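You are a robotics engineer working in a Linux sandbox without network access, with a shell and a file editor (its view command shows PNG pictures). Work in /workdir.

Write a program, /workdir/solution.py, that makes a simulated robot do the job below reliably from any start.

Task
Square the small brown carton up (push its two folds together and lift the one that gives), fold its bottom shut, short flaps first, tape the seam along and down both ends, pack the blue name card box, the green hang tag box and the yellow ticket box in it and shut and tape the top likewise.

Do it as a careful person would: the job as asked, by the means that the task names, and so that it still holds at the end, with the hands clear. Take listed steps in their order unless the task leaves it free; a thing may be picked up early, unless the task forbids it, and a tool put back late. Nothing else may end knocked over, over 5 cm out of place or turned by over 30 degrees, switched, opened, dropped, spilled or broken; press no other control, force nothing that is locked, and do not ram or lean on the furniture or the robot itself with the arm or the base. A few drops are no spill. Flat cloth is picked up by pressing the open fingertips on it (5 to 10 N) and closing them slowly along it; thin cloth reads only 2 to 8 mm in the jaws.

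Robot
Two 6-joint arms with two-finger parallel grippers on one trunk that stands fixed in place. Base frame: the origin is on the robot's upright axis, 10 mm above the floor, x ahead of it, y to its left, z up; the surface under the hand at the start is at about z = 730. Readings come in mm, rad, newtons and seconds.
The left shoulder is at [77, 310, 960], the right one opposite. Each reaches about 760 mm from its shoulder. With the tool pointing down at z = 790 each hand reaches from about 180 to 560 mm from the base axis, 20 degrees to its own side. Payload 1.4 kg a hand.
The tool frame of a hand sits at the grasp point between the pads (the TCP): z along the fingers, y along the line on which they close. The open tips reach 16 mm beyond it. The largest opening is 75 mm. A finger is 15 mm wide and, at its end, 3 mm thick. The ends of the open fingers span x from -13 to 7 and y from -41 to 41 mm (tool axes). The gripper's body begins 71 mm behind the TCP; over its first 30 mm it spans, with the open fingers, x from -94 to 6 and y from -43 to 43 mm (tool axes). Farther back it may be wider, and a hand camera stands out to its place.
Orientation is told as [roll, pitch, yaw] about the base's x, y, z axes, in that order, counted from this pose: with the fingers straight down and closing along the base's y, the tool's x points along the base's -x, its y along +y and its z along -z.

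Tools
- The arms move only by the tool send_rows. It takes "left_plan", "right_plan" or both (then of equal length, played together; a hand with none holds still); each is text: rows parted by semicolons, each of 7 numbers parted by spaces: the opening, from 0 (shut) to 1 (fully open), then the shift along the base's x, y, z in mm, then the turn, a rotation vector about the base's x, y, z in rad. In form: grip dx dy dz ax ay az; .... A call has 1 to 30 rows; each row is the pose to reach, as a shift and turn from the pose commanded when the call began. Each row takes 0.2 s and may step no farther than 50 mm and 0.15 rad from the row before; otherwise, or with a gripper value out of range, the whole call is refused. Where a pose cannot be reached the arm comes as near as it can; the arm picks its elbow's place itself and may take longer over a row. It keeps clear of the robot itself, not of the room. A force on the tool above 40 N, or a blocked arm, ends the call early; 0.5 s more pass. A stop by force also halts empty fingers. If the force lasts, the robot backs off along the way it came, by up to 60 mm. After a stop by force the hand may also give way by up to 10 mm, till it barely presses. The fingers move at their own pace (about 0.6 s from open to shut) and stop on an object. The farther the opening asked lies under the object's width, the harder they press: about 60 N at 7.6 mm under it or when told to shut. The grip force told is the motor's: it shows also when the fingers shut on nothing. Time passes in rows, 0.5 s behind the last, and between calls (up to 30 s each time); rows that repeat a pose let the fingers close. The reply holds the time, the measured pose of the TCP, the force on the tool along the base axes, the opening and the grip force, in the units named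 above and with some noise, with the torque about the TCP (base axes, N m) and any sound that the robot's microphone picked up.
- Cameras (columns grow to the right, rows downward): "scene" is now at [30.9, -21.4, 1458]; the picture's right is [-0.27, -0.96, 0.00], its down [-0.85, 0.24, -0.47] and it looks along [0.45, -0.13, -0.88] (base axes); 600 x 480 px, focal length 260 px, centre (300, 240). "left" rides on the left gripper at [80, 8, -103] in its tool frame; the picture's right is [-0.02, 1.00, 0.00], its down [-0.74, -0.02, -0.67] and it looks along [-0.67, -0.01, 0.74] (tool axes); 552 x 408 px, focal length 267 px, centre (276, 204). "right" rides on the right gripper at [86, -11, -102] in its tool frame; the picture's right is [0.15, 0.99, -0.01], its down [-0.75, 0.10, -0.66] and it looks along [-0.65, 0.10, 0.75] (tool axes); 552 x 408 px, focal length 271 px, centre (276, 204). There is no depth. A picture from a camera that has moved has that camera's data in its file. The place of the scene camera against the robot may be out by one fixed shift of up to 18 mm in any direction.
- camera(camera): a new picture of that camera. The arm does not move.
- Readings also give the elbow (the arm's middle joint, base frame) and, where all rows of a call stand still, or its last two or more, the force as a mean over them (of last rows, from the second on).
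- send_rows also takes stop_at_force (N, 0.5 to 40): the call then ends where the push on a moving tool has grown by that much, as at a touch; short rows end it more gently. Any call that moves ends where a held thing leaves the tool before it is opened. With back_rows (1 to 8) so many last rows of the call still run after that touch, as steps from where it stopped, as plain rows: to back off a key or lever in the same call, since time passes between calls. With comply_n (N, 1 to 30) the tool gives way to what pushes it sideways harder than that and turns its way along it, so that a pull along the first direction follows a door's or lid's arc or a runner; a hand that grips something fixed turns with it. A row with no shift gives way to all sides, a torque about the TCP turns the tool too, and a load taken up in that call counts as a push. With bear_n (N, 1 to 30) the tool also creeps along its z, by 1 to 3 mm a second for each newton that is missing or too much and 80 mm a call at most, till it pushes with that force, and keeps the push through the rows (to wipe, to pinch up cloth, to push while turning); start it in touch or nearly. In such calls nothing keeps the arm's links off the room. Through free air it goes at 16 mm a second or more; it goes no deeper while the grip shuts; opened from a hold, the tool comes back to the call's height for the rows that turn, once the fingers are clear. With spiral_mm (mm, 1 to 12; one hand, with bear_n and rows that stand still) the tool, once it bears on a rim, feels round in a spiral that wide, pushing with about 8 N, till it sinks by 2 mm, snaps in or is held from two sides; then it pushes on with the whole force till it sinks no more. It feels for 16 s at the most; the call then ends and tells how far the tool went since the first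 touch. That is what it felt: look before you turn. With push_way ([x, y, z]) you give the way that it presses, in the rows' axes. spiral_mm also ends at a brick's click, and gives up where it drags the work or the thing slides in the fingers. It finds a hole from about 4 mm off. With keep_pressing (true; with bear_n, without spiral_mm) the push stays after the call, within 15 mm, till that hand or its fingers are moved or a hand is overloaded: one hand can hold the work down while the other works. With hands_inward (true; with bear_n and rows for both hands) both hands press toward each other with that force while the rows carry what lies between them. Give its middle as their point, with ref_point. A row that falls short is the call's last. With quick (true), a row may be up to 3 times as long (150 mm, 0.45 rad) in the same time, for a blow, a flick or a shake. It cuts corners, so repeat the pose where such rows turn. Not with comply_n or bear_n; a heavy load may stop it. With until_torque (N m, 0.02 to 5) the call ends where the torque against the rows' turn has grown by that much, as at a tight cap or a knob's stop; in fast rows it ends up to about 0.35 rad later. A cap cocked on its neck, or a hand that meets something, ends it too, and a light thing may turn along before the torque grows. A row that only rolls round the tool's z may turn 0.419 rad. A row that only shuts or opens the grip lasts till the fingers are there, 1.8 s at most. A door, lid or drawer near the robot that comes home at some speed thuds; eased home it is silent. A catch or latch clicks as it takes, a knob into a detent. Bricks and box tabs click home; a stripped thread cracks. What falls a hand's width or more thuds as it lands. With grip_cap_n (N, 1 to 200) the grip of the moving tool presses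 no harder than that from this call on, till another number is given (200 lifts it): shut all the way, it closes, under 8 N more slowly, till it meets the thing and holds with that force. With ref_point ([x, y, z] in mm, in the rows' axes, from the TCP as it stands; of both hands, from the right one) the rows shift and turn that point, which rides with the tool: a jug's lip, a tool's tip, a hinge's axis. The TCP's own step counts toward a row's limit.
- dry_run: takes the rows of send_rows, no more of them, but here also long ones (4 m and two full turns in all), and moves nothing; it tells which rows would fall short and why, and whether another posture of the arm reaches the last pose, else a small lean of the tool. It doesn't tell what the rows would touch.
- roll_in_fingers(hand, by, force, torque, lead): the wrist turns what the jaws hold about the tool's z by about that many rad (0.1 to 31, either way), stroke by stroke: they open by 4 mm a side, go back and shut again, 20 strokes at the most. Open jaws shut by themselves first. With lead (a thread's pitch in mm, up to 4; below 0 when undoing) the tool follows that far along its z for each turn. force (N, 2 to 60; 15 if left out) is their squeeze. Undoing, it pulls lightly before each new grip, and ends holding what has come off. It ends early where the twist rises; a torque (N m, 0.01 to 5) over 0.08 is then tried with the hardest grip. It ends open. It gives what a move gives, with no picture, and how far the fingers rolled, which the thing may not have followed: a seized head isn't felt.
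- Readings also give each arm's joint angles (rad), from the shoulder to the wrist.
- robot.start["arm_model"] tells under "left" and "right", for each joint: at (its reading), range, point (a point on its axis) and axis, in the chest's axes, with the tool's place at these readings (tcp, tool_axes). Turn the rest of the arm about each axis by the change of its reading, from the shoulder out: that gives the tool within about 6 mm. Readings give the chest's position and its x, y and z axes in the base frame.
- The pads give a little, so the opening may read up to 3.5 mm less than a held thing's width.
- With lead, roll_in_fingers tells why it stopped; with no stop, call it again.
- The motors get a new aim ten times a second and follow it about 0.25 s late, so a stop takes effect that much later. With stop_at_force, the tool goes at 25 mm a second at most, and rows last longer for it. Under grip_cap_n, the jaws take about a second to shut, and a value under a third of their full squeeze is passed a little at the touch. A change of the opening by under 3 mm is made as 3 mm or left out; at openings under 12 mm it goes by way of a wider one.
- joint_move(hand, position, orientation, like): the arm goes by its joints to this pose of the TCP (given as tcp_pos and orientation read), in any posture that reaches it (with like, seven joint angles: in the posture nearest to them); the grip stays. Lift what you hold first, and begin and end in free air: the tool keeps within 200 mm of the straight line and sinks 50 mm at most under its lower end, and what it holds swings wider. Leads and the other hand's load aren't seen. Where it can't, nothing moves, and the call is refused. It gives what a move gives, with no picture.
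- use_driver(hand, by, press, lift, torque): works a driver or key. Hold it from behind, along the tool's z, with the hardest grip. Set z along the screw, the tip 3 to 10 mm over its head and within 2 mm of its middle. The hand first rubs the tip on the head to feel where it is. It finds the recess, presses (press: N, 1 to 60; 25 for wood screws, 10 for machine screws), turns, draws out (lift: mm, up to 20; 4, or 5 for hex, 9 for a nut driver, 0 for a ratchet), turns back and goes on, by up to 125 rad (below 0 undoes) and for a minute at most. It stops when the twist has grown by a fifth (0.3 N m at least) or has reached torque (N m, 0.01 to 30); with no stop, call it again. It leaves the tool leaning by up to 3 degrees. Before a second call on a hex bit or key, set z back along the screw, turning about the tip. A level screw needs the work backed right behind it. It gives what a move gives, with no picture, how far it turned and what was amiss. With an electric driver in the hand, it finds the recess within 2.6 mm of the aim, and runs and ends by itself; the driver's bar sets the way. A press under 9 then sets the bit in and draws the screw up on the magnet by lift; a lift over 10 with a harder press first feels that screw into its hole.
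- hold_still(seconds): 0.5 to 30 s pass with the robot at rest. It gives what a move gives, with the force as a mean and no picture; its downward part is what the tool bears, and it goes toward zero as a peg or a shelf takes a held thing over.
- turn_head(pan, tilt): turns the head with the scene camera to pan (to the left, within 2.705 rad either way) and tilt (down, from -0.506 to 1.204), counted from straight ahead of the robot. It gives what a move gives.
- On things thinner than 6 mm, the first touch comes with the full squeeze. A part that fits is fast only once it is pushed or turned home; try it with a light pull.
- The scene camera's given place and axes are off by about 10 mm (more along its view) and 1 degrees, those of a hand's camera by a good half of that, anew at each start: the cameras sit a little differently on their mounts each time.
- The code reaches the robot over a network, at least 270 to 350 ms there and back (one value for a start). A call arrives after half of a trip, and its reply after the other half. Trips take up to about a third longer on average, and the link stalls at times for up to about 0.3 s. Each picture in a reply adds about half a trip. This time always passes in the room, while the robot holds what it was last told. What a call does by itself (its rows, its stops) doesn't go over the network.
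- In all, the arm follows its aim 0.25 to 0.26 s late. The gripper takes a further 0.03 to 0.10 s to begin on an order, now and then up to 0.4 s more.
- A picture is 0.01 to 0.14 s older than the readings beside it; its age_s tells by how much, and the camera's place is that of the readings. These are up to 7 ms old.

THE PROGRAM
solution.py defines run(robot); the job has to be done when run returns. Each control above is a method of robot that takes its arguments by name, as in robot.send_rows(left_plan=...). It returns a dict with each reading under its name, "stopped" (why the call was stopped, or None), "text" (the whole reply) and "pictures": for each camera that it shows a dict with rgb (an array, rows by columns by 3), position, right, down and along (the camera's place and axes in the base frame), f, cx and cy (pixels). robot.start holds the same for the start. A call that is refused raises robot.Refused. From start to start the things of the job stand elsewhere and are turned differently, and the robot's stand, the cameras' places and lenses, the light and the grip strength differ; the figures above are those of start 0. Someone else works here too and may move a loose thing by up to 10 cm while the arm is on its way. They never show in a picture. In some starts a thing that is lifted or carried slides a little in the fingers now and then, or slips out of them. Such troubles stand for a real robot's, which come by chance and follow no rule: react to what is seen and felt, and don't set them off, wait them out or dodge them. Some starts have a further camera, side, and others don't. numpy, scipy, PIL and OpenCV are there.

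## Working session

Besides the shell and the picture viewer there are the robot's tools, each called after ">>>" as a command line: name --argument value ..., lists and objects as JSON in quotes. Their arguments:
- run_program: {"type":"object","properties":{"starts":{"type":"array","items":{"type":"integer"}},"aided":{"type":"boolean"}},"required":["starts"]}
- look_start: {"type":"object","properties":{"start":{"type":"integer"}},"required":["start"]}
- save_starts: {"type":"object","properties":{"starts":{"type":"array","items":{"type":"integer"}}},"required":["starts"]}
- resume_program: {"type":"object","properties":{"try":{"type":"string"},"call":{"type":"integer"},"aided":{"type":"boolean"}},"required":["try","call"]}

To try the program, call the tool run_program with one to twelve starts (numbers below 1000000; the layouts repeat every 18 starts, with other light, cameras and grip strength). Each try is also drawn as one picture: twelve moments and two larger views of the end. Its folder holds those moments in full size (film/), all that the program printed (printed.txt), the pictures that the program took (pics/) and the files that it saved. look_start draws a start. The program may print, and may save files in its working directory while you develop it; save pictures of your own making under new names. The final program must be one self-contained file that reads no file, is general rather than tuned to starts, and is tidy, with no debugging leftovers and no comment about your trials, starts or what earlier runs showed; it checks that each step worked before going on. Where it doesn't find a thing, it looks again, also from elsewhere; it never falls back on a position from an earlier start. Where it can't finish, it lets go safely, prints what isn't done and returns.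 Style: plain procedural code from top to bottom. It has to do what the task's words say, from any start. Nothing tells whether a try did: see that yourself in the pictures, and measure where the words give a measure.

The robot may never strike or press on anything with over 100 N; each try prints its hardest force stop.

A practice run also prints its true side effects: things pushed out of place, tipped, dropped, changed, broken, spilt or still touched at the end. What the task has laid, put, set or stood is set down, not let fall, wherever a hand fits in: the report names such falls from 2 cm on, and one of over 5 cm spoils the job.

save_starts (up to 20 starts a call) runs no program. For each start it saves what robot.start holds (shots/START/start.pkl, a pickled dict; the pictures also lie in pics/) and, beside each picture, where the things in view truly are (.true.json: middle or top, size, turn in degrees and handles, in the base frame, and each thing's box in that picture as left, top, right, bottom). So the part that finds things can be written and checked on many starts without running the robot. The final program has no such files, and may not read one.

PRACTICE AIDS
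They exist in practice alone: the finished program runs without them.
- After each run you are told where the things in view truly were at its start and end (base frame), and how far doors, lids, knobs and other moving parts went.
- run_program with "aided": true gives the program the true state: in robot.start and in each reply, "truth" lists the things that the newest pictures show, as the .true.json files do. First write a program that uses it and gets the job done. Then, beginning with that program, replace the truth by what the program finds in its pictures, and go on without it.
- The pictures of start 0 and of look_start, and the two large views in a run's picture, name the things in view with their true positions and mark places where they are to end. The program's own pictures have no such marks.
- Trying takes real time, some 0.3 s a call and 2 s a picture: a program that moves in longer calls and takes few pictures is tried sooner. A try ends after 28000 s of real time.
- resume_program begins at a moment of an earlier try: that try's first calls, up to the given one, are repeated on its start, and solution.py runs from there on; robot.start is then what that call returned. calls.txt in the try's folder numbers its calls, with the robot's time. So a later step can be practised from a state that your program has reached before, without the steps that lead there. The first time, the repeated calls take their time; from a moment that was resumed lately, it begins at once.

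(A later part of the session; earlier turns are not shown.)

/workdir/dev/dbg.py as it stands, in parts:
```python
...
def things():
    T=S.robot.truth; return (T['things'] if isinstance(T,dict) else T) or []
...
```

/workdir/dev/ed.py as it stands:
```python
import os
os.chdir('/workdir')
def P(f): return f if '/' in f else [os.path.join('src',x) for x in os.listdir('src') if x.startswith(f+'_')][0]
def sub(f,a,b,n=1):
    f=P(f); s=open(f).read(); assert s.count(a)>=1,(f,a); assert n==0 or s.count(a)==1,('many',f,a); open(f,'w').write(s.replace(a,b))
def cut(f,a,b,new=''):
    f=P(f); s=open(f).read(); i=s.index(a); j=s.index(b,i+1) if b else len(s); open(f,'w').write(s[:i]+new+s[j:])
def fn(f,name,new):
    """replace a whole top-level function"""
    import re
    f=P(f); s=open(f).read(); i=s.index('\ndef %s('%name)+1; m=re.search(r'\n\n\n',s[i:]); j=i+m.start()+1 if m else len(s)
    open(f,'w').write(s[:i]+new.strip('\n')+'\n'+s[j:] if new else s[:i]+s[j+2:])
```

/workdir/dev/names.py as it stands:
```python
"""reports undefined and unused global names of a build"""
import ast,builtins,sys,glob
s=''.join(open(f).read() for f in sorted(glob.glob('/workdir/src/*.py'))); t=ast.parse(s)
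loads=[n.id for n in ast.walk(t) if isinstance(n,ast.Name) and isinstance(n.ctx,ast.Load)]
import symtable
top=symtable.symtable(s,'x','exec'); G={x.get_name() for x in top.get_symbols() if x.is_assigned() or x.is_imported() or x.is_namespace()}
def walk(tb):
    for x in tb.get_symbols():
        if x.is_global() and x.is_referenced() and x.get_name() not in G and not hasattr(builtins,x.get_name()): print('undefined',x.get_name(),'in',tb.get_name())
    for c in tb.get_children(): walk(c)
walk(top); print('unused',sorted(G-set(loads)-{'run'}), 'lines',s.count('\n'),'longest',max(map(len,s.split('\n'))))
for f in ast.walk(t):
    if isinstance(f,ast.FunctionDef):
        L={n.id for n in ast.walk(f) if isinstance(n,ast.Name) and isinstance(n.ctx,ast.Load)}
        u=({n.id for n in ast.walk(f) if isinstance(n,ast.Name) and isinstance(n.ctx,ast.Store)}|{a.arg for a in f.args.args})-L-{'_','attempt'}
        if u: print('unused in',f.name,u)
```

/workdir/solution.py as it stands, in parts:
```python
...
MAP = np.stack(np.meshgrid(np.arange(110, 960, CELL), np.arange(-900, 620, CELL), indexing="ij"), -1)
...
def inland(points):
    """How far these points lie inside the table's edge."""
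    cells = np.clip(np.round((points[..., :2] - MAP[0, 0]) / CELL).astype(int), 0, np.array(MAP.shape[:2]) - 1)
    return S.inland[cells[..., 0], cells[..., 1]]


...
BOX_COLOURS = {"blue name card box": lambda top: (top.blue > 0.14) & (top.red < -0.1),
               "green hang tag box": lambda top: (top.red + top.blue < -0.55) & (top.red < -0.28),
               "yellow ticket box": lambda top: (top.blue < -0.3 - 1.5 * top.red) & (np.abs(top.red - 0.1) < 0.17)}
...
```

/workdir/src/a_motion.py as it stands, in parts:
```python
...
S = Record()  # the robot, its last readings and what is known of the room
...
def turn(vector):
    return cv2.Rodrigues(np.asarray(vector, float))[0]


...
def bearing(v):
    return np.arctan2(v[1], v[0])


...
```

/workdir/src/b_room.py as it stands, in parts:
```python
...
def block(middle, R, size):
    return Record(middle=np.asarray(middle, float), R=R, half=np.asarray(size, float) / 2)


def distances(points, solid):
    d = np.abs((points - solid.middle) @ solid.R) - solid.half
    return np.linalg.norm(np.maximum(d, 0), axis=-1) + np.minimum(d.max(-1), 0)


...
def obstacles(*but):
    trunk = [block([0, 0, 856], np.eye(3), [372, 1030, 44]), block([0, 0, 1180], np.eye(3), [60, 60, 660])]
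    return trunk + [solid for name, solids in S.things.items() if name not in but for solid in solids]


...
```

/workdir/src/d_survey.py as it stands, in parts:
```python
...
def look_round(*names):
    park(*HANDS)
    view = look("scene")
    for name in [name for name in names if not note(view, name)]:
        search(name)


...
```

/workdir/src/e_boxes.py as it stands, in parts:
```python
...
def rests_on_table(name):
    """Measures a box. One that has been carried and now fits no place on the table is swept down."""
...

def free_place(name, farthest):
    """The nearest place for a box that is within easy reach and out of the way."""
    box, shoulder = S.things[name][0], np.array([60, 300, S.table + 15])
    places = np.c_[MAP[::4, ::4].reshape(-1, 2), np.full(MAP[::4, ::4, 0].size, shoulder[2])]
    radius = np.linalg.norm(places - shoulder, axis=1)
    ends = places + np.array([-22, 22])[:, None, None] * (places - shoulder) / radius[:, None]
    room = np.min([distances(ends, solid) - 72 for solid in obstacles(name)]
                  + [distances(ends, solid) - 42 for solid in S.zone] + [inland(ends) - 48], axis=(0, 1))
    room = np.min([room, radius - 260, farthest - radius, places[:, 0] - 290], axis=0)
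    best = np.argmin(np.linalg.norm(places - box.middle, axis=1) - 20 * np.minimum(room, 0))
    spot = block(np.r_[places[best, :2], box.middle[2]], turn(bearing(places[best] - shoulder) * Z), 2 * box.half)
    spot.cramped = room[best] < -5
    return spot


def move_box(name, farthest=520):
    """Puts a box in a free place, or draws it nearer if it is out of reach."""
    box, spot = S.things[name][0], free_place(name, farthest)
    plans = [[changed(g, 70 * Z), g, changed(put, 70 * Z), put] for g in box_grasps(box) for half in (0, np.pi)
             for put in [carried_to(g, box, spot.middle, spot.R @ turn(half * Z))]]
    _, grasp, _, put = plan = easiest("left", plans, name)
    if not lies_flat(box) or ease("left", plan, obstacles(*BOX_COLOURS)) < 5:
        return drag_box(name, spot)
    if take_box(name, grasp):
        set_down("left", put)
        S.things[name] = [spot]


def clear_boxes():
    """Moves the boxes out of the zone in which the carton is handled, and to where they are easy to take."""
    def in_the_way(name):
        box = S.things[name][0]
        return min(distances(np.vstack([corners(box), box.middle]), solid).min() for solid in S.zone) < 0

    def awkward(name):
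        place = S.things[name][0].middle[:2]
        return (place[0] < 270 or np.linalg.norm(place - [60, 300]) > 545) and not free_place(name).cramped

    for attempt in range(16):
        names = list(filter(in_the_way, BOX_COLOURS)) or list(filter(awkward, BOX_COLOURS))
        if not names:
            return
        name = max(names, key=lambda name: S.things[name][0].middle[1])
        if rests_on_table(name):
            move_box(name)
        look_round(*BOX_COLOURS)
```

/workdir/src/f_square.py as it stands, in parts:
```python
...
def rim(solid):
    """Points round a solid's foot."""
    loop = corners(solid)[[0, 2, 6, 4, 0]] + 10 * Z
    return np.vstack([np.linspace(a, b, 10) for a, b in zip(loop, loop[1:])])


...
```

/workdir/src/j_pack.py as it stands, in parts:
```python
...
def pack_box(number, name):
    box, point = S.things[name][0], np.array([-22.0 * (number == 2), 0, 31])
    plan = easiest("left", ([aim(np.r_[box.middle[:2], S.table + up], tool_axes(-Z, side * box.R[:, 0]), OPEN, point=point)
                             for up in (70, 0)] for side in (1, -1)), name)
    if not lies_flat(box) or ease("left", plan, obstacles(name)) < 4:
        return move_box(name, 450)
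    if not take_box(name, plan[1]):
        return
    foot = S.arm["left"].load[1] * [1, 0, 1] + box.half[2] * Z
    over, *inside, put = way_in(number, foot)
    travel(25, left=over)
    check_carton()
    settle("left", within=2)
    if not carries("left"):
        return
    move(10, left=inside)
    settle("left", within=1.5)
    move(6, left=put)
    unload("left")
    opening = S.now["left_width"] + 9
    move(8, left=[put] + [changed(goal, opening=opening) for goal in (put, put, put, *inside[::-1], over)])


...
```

```bash
cd /workdir && sed -i 's/^def free_place(name, farthest):/def free_place(name, farthest=520):/' src/e_boxes.py; (python3 dev/s32.py 0 > dev/t0.txt 2>&1 & python3 dev/s32.py 1 > dev/t1.txt 2>&1; wait); sort -n dev/t0.txt dev/t1.txt | cut -c1-260
```

```text
 0 y:take(19) put(24)[578,348] b:take(24) put(35)[326,324] | b:take(41) g:take(30) y:take(24) put(57)[506,348] y:take(25)
 1 g:take(36) put(35)[434,252] b:drag(18,27) y:drag(5,29) y:take(28) put(21)[506,348] | b:take(19) put(32)[342,345] b:take(17) g:take(16) y:take(25)
 2 g:take(38) put(39)[326,300] y:take(19) put(30)[470,300] b:take(16) put(28)[566,396] | b:take(18) put(21)[526,400] b:take(13) g:take(39) y:take(33)
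 3 b:take(24) put(36)[518,264] g:take(44) put(39)[374,276] y:drag(9,34) y:take(9) put(21)[546,369] | b:take(14) g:take(44) y:take(32) put(60)[506,360] y:take(28)
 4 y:take(39) put(49)[350,288] g:take(31) put(25)[506,276] b:drag(12,27) b:take(49) put(24)[470,384] | b:take(27) g:take(24) y:take(45)
 5 b:take(39) put(32)[566,240] y:take(39) put(38)[410,264] g:take(36) put(21)[314,360] | b:take(32) put(44)[506,360] b:take(18) g:take(25) y:take(40)
 6 y:take(24) put(51)[558,300] g:take(17) put(37)[326,300] b:take(28) put(33)[470,384] | b:take(26) g:take(37) y:take(25) put(56)[506,300] y:take(24)
 7 g:take(31) put(38)[494,240] y:drag(14,35) b:take(22) put(22)[458,348] | b:take(26) g:take(18) y:take(14) put(31)[486,254] y:take(21)
 8 g:take(19) put(19)[558,219] b:take(17) put(18)[333,365] | b:take(32) g:take(19) put(18)[462,392] g:take(23) y:take(35)
 9 y:take(16) put(55)[494,240] g:take(19) put(31)[374,252] b:drag(6,59) b:take(6) put(-3)[602,204] b:take(20) put(20)[602,204] b:take(20) put(20)[602,204] b:take(20) put(20)[602,204] b:take(20) put(20)[602,204] b:take(20) put(20)[602,204] b:take(20) put(20)[60
10 y:take(39) put(49)[338,336] g:drag(27,26) g:take(17) put(17)[462,334] b:take(33) put(32)[434,444] | b:take(33) g:take(29) y:take(36)
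11 g:take(17) put(56)[494,240] b:take(29) put(40)[350,264] y:drag(5,20) y:drag(26,35) y:drag(33,35) | b:take(41) g:take(16) y:take(14) put(30)[486,334] y:take(22)
12 y:take(30) put(38)[494,240] g:take(34) put(15)[350,264] b:take(29) put(33)[602,300] | b:drag(28,33) b:take(5) g:take(41) y:take(24)
13 y:take(38) put(46)[350,264] b:take(22) put(18)[494,240] | b:take(22) g:drag(29,1) g:take(5) y:take(40)
14 y:take(23) put(36)[422,252] b:drag(18,63) b:take(6) put(16)[566,240] | b:take(31) put(35)[518,324] b:take(12) g:drag(7,36) g:drag(22,56) g:take(17) put(35)[518,324] g:take(12) y:take(37)
15 b:take(21) put(42)[350,264] g:take(13) put(19)[474,243] | b:take(41) g:take(20) y:rdrag(7,34) y:take(11) put(30)[506,240] y:take(22)
16 y:take(24) put(37)[506,252] g:drag(18,33) g:drag(33,36) b:take(25) put(37)[362,276] g:take(12) put(15)[558,346] | b:take(40) g:take(24) put(40)[374,324] g:take(39) y:take(23)
17 b:take(31) put(31)[422,252] y:take(8) put(21)[546,242] g:drag(26,60) g:take(16) put(20)[518,348] | b:take(28) g:take(20) put(20)[506,348] g:take(10) y:take(23) put(39)[506,240] y:take(18)
```

```bash
cd /workdir && python3 - <<'E'
exec(open('/workdir/dev/ed.py').read())
sub('e','radius - 260, farthest - radius,','radius - 260, (farthest - radius) / 6,')
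fn('e','clear_boxes','''def clear_boxes():
    """Moves the boxes out of the zone in which the carton is handled, and to where they are easy to take."""
    def urgency(name):
        box, spot = S.things[name][0], free_place(name)
        if np.linalg.norm(spot.middle - box.middle) < 25:
            return 0
        if box.middle[0] < 270 or min(distances(rim(box), solid).min() for solid in S.zone) < 0:
            return 2
        return int(np.linalg.norm(box.middle[:2] - [60, 300]) > 545 and not spot.cramped)

    for attempt in range(16):
        name = max(BOX_COLOURS, key=lambda name: (urgency(name), S.things[name][0].middle[1]))
        if not urgency(name):
            return
        if rests_on_table(name):
            move_box(name)
        look_round(*BOX_COLOURS)
''')
E
(python3 dev/s32.py 0 > dev/t0.txt 2>&1 & python3 dev/s32.py 1 > dev/t1.txt 2>&1; wait); sort -n dev/t0.txt dev/t1.txt | sed 's/take/t/g; s/put/p/g' | cut -c1-250 | grep -E "^( 4| 8| 9|12|13|14|15)|STUCK|\((-|[0-4]\))|,(-[0-9]*|[0-9])\)"
```

```text
 1 g:t(36) p(35)[434,252] b:drag(19,28) y:drag(5,36) b:t(12) p(21)[598,250] y:t(11) p(20)[566,360] | b:t(22) p(27)[566,240] b:t(27) p(27)[566,240] b:t(27) p(27)[566,240] b:t(27) p(27)[566,240] b:t(27) p(27)[566,240] b:t(27) p(27)[566,240] STUCK g:t(3
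 2 g:t(38) p(39)[326,300] y:t(19) p(30)[470,300] b:t(16) p(22)[578,396] | b:t(22) p(34)[554,396] b:t(34) p(34)[554,396] b:t(34) p(34)[554,396] b:t(34) p(34)[554,396] b:t(34) p(34)[554,396] b:t(34) p(34)[554,396] STUCK g:t(39) y:t(33)
 4 y:t(39) p(49)[350,288] g:t(31) p(25)[506,276] b:drag(12,27) b:t(49) p(24)[470,384] | b:t(27) g:t(24) y:t(45)
 8 b:t(17) p(18)[333,365] g:t(46) p(17)[590,228] | b:t(32) g:t(17) p(21)[482,396] g:t(23) y:t(35)
 9 y:t(16) p(55)[494,240] g:t(55) p(18)[626,216] b:drag(7,38) | b:drag(14,25) b:t(-2) p(9)[607,103] b:t(16) p(16)[645,89] b:t(16) p(16)[645,89] b:t(16) p(16)[645,89] b:t(16) p(16)[645,89] STUCK g:t(18) p(18)[626,216] g:t(18) p(18)[626,216] g:t(18) p(
12 y:t(30) p(38)[494,240] g:t(34) p(15)[350,264] b:t(37) p(21)[618,207] | b:t(21) p(21)[606,219] b:t(18) p(18)[626,216] b:t(18) p(18)[626,216] b:t(18) p(18)[626,216] b:t(18) p(18)[626,216] b:t(18) p(18)[626,216] STUCK g:t(41) y:t(24)
13 g:t(12) p(12)[346,274] y:t(38) p(31)[470,252] b:t(22) p(18)[614,216] | b:t(18) p(18)[602,228] b:t(18) p(18)[602,228] b:t(18) p(18)[602,228] b:t(18) p(18)[602,228] b:t(18) p(18)[602,228] b:t(18) p(18)[602,228] STUCK g:t(37) y:t(34)
14 y:t(23) p(36)[422,252] b:drag(18,63) b:t(6) p(16)[566,240] | b:t(31) p(36)[554,228] b:t(36) p(36)[554,228] b:t(36) p(36)[554,228] b:t(36) p(36)[554,228] b:t(36) p(36)[554,228] b:t(36) p(36)[554,228] STUCK g:drag(7,36) g:drag(22,56) g:t(17) p(36)[5
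15 b:t(21) p(42)[350,264] g:t(13) p(19)[474,243] | b:t(41) g:t(20) y:rdrag(7,34) y:t(11) p(30)[506,240] y:t(22)
```

```bash
cd /workdir && python3 - <<'E'
exec(open('/workdir/dev/ed.py').read())
fn('e','free_place','''def free_place(name):
    """The nearest place for a box that is out of the way. The box to be packed next gets one where it can be taken upright."""
    box, shoulder = S.things[name][0], np.array([60, 300, S.table + 15])
    first = next(name for name in BOX_COLOURS if name in S.things)
    places = np.c_[MAP[::4, ::4].reshape(-1, 2), np.full(MAP[::4, ::4, 0].size, shoulder[2])]
    radius = np.linalg.norm(places - shoulder, axis=1)
    ends = places + np.array([-22, 22])[:, None, None] * (places - shoulder) / radius[:, None]
    solids = obstacles(name) if name == first else obstacles(name) + [free_place(first)]
    room = np.min([distances(ends, solid) - 72 for solid in solids]
                  + [distances(ends, solid) - 42 for solid in S.zone] + [inland(ends) - 48], axis=(0, 1))
    room = np.min([room, radius - 270, 450 - radius if name == first else (520 - radius) / 6, places[:, 0] - 290], axis=0)
    best = np.argmin(np.linalg.norm(places - box.middle, axis=1) - 20 * np.minimum(room, 0))
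    spot = block(np.r_[places[best, :2], box.middle[2]], turn(bearing(places[best] - shoulder) * Z), 2 * box.half)
    spot.cramped = room[best] < -5
    return spot
''')
sub('e','def move_box(name, farthest=520):','def move_box(name):')
sub('e','free_place(name, farthest)','free_place(name)')
sub('j','move_box(name, 450)','move_box(name)')
E
(python3 dev/s32.py 0 > dev/t0.txt 2>&1 & python3 dev/s32.py 1 > dev/t1.txt 2>&1; wait); sort -n dev/t0.txt dev/t1.txt | sed 's/take/t/g; s/put/p/g' | cut -c1-250 | grep -E "^( 9|12|13|14)|STUCK|Error|\((-[0-9]*|[0-4])\)|,(-[0-9]*|[0-9])\)"
```

```text
 9 y:t(25) p(32)[638,204] g:t(32) p(20)[638,96] b:rdrag(17,60) b:t(20) p(55)[494,240] | b:t(19) g:t(15) p(32)[494,240] g:t(19) y:t(32) p(32)[506,240] y:t(23)
12 y:t(30) p(47)[350,264] g:t(34) p(33)[638,204] b:t(29) p(21)[494,240] | b:t(18) g:t(21) p(21)[486,243] g:t(12) y:t(43)
13 g:t(12) p(10)[358,261] y:t(36) p(31)[614,312] b:t(22) p(18)[482,240] | b:t(27) g:t(46) y:t(31) p(52)[506,312] y:t(28)
14 y:t(23) p(40)[386,324] b:drag(24,63) b:t(16) p(17)[506,240] | b:t(16) g:drag(7,41) g:drag(22,57) g:t(5) y:t(41)
16 y:t(33) p(35)[554,252] g:drag(14,33) b:t(25) p(38)[398,276] g:drag(7,38) g:drag(15,29) g:t(2) p(13)[582,346] | b:t(37) g:t(18) p(41)[422,324] g:t(34) y:t(35) p(50)[506,252] y:t(23)
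```

```bash
cd /workdir && python3 dev/names.py; dev/b.sh full; wc -l src/*.py; cat dev/b.sh; ls runs | tail -20
```

```text
unused [] lines 2410 longest 136
   324 src/a_motion.py
   302 src/b_room.py
   498 src/c_sight.py
   184 src/d_survey.py
   151 src/e_boxes.py
   169 src/f_square.py
   123 src/g_turn.py
   194 src/h_fold.py
   305 src/i_tape.py
    63 src/j_pack.py
    32 src/k_places.py
    65 src/m_run.py
  2410 total
#!/bin/bash
# usage: b.sh eN [state.pkl ...]  -> solution.py (experiment build); with several states the one nearest in time is taken
cd /workdir
cat src/[a-y]_*.py dev/dbg.py > solution.py
e=$1; shift
if [ -n "$1" ]; then python3 - "$@" >> solution.py <<'P'
import zlib,base64,pickle,sys
B=[open(f,'rb').read() for f in sys.argv[1:]]; print('BLOB=',[base64.b64encode(zlib.compress(b)) for b in B])
for f,b in zip(sys.argv[1:],B): sys.stderr.write('%s: resume at call %d\n'%(f,pickle.loads(b)['calls']))
P
fi
cat dev/$e.py >> solution.py
python3 -m py_compile solution.py && rm -rf __pycache__
095_start67
095_start68
095_start69
095_start70
095_start71
096_start55
097_start63
098_start54
099_start73
099_start74
099_start75
099_start76
099_start77
099_start81
099_start82
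099_start83
099_start85
099_start86
099_start87
099_start88
```

```bash
cd /workdir && cat src/e_boxes.py src/j_pack.py src/m_run.py
```

```text
# ---------------------------------------------------------------- handling the boxes

BOX_GRIP, BOX_WEIGHT = 20, 1.8


def box_grasps(box):
    """Ways to take a box across its width: by its middle and upright first."""
    return [aim(np.r_[box.middle[:2], S.table + 19] + along * side, tool_axes(np.sin(tilt) * side - np.cos(tilt) * Z, side),
                OPEN, point=np.array([0, 0, 6.0]))
            for along in (0, 20, -20) for tilt in np.array([0, -10, 10, -20, 20, -30, 30, -40]) * DEG
            for side in (box.R[:, 0], -box.R[:, 0])]


def carried_to(goal, solid, middle, R):
    """The goal that goes along when the solid is put at this middle with these axes."""
    change = R @ solid.R.T
    return changed(goal, place=middle + change @ (goal.place - solid.middle), R=change @ goal.R)


def lies_flat(box):
    return box.half[2] < box.half[1]


def drag_box(name, spot):
    """With the fingertips on top of a box, drags it some way toward the spot, or lays it flat if it is on edge."""
    box, solids = S.things[name][0], obstacles(name)

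    def cost(shift):
        swept = rim(box) + np.multiply.outer([0.35, 0.7, 1], shift)[:, None]
        room = min(inland(swept[-1]).min() + 15, *(distances(swept, solid).min() for solid in solids))
        return np.linalg.norm(box.middle + shift - spot.middle) - 4 * min(room, 20) - min(room, 45)

    shift = min((length * heading(angle * DEG) for length in (50, 80, 115) for angle in range(0, 360, 15)), key=cost)
    shift = shift if lies_flat(box) else 50 * box.R[:, 1]
    way = unit(shift)

    def plan_for(tilt, aside, angle, side):
        """The fingertips grip only up to a tilt of about 45 degrees, so far out they touch the nearer end."""
        toward, (along, across, _) = heading(angle * DEG), box.R.T
        nearer = (tilt > 35) * (box.half[0] - 22) * (toward @ along) * along
        top = box.middle + box.half[2] * Z - (box.half[1] - 16) * (way @ across) * across - nearer
        R = tool_axes(np.sin(tilt * DEG) * toward - np.cos(tilt * DEG) * Z, side * toward) @ turn(aside * DEG * X)
        return [aim(top + step, R, 0 if aside else 20) for step in (30 * Z, NONE, shift / 2, shift)]

    def merit(choice):
        hand, (tilt, aside), angle, side = choice
        plan = plan_for(tilt, aside, angle, side)
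        margin = reach_margin(hand, plan) / DEG
        room = room_along(hand, plan + [changed(plan[-1], 30 * Z, opening=OPEN)], solids) if margin > 0 else -20
        return min(margin, 3) + min(margin, 15) / 8 + min(room, 22) / 3 - max(tilt - 35, 0) / 3 - abs(aside) / 40

    leans = [(tilt, 0) for tilt in (15, 25, 35, 38, 40, 42, 44)] + [(tilt, aside) for tilt in (0, 20) for aside in (-18, 18)]
    hand, lean, angle, side = max(product(HANDS, leans, range(0, 360, 15), (-1, 1)), key=merit)
    above, touch, _, end = plan_for(*lean, angle, side)
    park(other(hand))
    travel(**{hand: above})
    settle(hand, within=2)
    move(8, **{hand: [touch, changed(touch, push=-9 * Z), changed(end, push=3 * way - 9 * Z), end, changed(end, 30 * Z)]})
    S.things[name] = [block(box.middle + shift, box.R, 2 * box.half)]
    park("right")


def sweep_box(name):
    """Pushes a box off what it has fallen on, with the fingertips passing just over a box that lies flat."""
    place, solids = np.r_[S.things[name][0].middle[:2], S.table], obstacles(name)

    def room(way):
        landing = place + 110 * way
        return min(inland(landing), 560 - np.linalg.norm(landing[:2] - [60, 300]), *(distances(landing, solid) for solid in solids))

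    leans = [(way, tool_axes(0.4 * far * unit(place * [1, 1, 0] - [60, 300, 0]) - Z, side * way))
             for way in sorted(map(heading, np.arange(0, 360, 20) * DEG), key=room, reverse=True) for far in (0, 1) for side in (1, -1)]
    start, *stroke = easiest("left", ([aim(place + along * way + up * Z, R, 40)
                                       for along, up in ((-90, 110), (-90, 43), (0, 43), (65, 43), (55, 110))]
                                      for way, R in leans), *BOX_COLOURS)
    travel(left=start)
    move(10, left=stroke)


def rests_on_table(name):
    """Measures a box. One that has been carried and now fits no place on the table is swept down."""
    if look_over(name) or name not in S.lifted:
        return True
    S.lifted.remove(name)
    sweep_box(name)
    return False


def take_box(name, grasp):
    """Lifts the box and tells whether the hand has it."""
    known = S.things[name][0]
    travel(left=changed(grasp, 70 * Z))
    if not still_there(name):
        return False
    box = S.things.pop(name)[0]
    S.lifted.add(name)
    grasp = changed(grasp, (box.middle - known.middle) * [1, 1, 0])
    move(12, left=changed(grasp, 40 * Z))
    settle("left", within=1.5)
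    move(8, left=grasp)
    return take_up("left", BOX_GRIP, BOX_WEIGHT, box.middle, corners(box), np.zeros(8))


def free_place(name):
    """The nearest place for a box that is out of the way. The box to be packed next gets one where it can be taken upright."""
    box, shoulder = S.things[name][0], np.array([60, 300, S.table + 15])
    first = next(name for name in BOX_COLOURS if name in S.things)
    places = np.c_[MAP[::4, ::4].reshape(-1, 2), np.full(MAP[::4, ::4, 0].size, shoulder[2])]
    radius = np.linalg.norm(places - shoulder, axis=1)
    ends = places + np.array([-22, 22])[:, None, None] * (places - shoulder) / radius[:, None]
    solids = obstacles(name) if name == first else obstacles(name) + [free_place(first)]
    room = np.min([distances(ends, solid) - 72 for solid in solids]
                  + [distances(ends, solid) - 42 for solid in S.zone] + [inland(ends) - 48], axis=(0, 1))
    room = np.min([room, radius - 270, 450 - radius if name == first else (520 - radius) / 6, places[:, 0] - 290], axis=0)
    best = np.argmin(np.linalg.norm(places - box.middle, axis=1) - 20 * np.minimum(room, 0))
    spot = block(np.r_[places[best, :2], box.middle[2]], turn(bearing(places[best] - shoulder) * Z), 2 * box.half)
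    spot.cramped = room[best] < -5
    return spot


def move_box(name):
    """Puts a box in a free place, or draws it nearer if it is out of reach."""
    box, spot = S.things[name][0], free_place(name)
    plans = [[changed(g, 70 * Z), g, changed(put, 70 * Z), put] for g in box_grasps(box) for half in (0, np.pi)
             for put in [carried_to(g, box, spot.middle, spot.R @ turn(half * Z))]]
    _, grasp, _, put = plan = easiest("left", plans, name)
    if not lies_flat(box) or ease("left", plan, obstacles(*BOX_COLOURS)) < 5:
        return drag_box(name, spot)
    if take_box(name, grasp):
        set_down("left", put)
        S.things[name] = [spot]


def clear_boxes():
    """Moves the boxes out of the zone in which the carton is handled, and to where they are easy to take."""
    def urgency(name):
        box, spot = S.things[name][0], free_place(name)
        if np.linalg.norm(spot.middle - box.middle) < 25:
            return 0
        if box.middle[0] < 270 or min(distances(rim(box), solid).min() for solid in S.zone) < 0:
            return 2
        return int(np.linalg.norm(box.middle[:2] - [60, 300]) > 545 and not spot.cramped)

    for attempt in range(16):
        name = max(BOX_COLOURS, key=lambda name: (urgency(name), S.things[name][0].middle[1]))
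        if not urgency(name):
            return
        if rests_on_table(name):
            move_box(name)
        look_round(*BOX_COLOURS)

# ---------------------------------------------------------------- packing

# Two boxes lie lengthwise along the long walls and the third across them, all in the middle: so the short flaps
# can still be folded past level.
FLOOR = 2 * BOARD


def way_in(number, foot):
    """The goals by which a box, with its foot at this point of the tool, goes from above the carton to its place."""
    ahead = heading(wrap(S.carton.yaw + np.pi / 2, np.pi))
    wall = (WIDTH - S.now["left_width"]) / 2
    if number == 2:
        stops = [(-12, up, 0) for up in (195, 140, 100, BOX_SIZE[2] + 20, BOX_SIZE[2] - 2)]
    else:
        stops = [(side * aside, up, side * tilt) for side in [(1, -1)[number]]
                 for aside, up, tilt in ((0, 195, 0), (0, 140, 0), (0, 100, 0), (wall, 50, 14), (wall, 4, 14))]
    goals, body = [], np.array([0, 0, -90.0])
    for aside, up, tilt in stops:
        R = tool_axes(np.sin(tilt * DEG) * ahead - np.cos(tilt * DEG) * Z, -ahead if number == 2 else cross(Z, ahead))
        place = S.carton.place + aside * ahead + (S.table + FLOOR + up) * Z + R @ (body - foot)
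        swung = [aim(place + R_ @ (foot - body), R_, point=foot)
                 for swing in range(0, 1 + int(up / 6), 3) for R_ in [turn(-swing * DEG * ahead) @ R]]
        goals.append(max(swung, key=lambda goal: min(5 * DEG, reach_margin("left", [goal]))))
    return goals


def pack_box(number, name):
    box, point = S.things[name][0], np.array([-22.0 * (number == 2), 0, 31])
    plan = easiest("left", ([aim(np.r_[box.middle[:2], S.table + up], tool_axes(-Z, side * box.R[:, 0]), OPEN, point=point)
                             for up in (70, 0)] for side in (1, -1)), name)
    if not lies_flat(box) or ease("left", plan, obstacles(name)) < 4:
        return move_box(name)
    if not take_box(name, plan[1]):
        return
    foot = S.arm["left"].load[1] * [1, 0, 1] + box.half[2] * Z
    over, *inside, put = way_in(number, foot)
    travel(25, left=over)
    check_carton()
    settle("left", within=2)
    if not carries("left"):
        return
    move(10, left=inside)
    settle("left", within=1.5)
    move(6, left=put)
    unload("left")
    opening = S.now["left_width"] + 9
    move(8, left=[put] + [changed(goal, opening=opening) for goal in (put, put, put, *inside[::-1], over)])


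def seen_inside(views, name):
    mouth = block(S.carton.place + (S.table + 160) * Z, turn(S.carton.yaw * Z), [LENGTH - 20, WIDTH - 20, 0])
    return max(np.vdot(silhouette(view, [mouth]), BOX_COLOURS[name](colours(view.rgb))) for view in views) > 150


def pack(name):
    for attempt in range(10):
        if name not in S.things and seen_inside(inspect_carton("left"), name):
            return
        bring_carton(S.folding, TOP_UP, 2)
        if rests_on_table(name):
            pack_box(list(BOX_COLOURS).index(name), name)
    raise Failed(f"the {name} does not get into the carton")

# ---------------------------------------------------------------- the job

def stand_up():
    bring_carton(S.folding, BOTTOM_UP)


def turn_over():
    bring_carton(S.folding, TOP_UP)
    inspect_carton("left")


STEPS = [("finding the things", survey),
         ("making room", make_room),
         ("laying the flat carton ready", slide_flat_carton),
         ("squaring the carton up", square_up),
         ("standing it bottom up", stand_up),
         ("folding the short bottom flaps", fold_short_flaps),
         ("folding the long bottom flaps", crease_long_flaps),
         ("taping the bottom", shut_and_tape),
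         ("turning the carton over", turn_over),
         *((f"packing the {name}", partial(pack, name)) for name in BOX_COLOURS),
         ("folding the short top flaps", fold_short_flaps),
         ("folding the long top flaps", crease_long_flaps),
         ("taping the top", shut_and_tape),
         ("putting the tape gun back", put_gun_back)]


def look_afresh():
    """After trouble: long flaps that were held shut may have sprung open, and things may lie elsewhere."""
    held = flap_angle(0) > 80
    locate_carton([S.carton] + [with_flaps(S.carton, upper_end(), [0, 2], 50)] * int(held), shear=0.04)
    view = look("scene")
    for name in ("tape gun", *BOX_COLOURS):
        note(view, name)


def carry_out(name, step):
    """Does one step, and begins it anew after trouble. Tells whether it got done."""
    for attempt in range(4):
        try:
            if attempt:
                free_hands()
            if attempt and step is not survey:
                look_afresh()
            step()
            return True
        except Exception as trouble:
            print(f"Trouble with {name}: {trouble}")
    return False


def run(robot):
    wake(robot)
    learn_cameras()
    expect_room()
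    for number, (name, step) in enumerate(STEPS):
        if not carry_out(name, step):
            with suppress(Exception):
                free_hands()
                if "tape gun" in S.lifted:
                    put_gun_back()
            print("Not done: " + ", ".join(name for name, _ in STEPS[number:]))
            return
    print("The carton is packed, and taped at the bottom and the top.")
```

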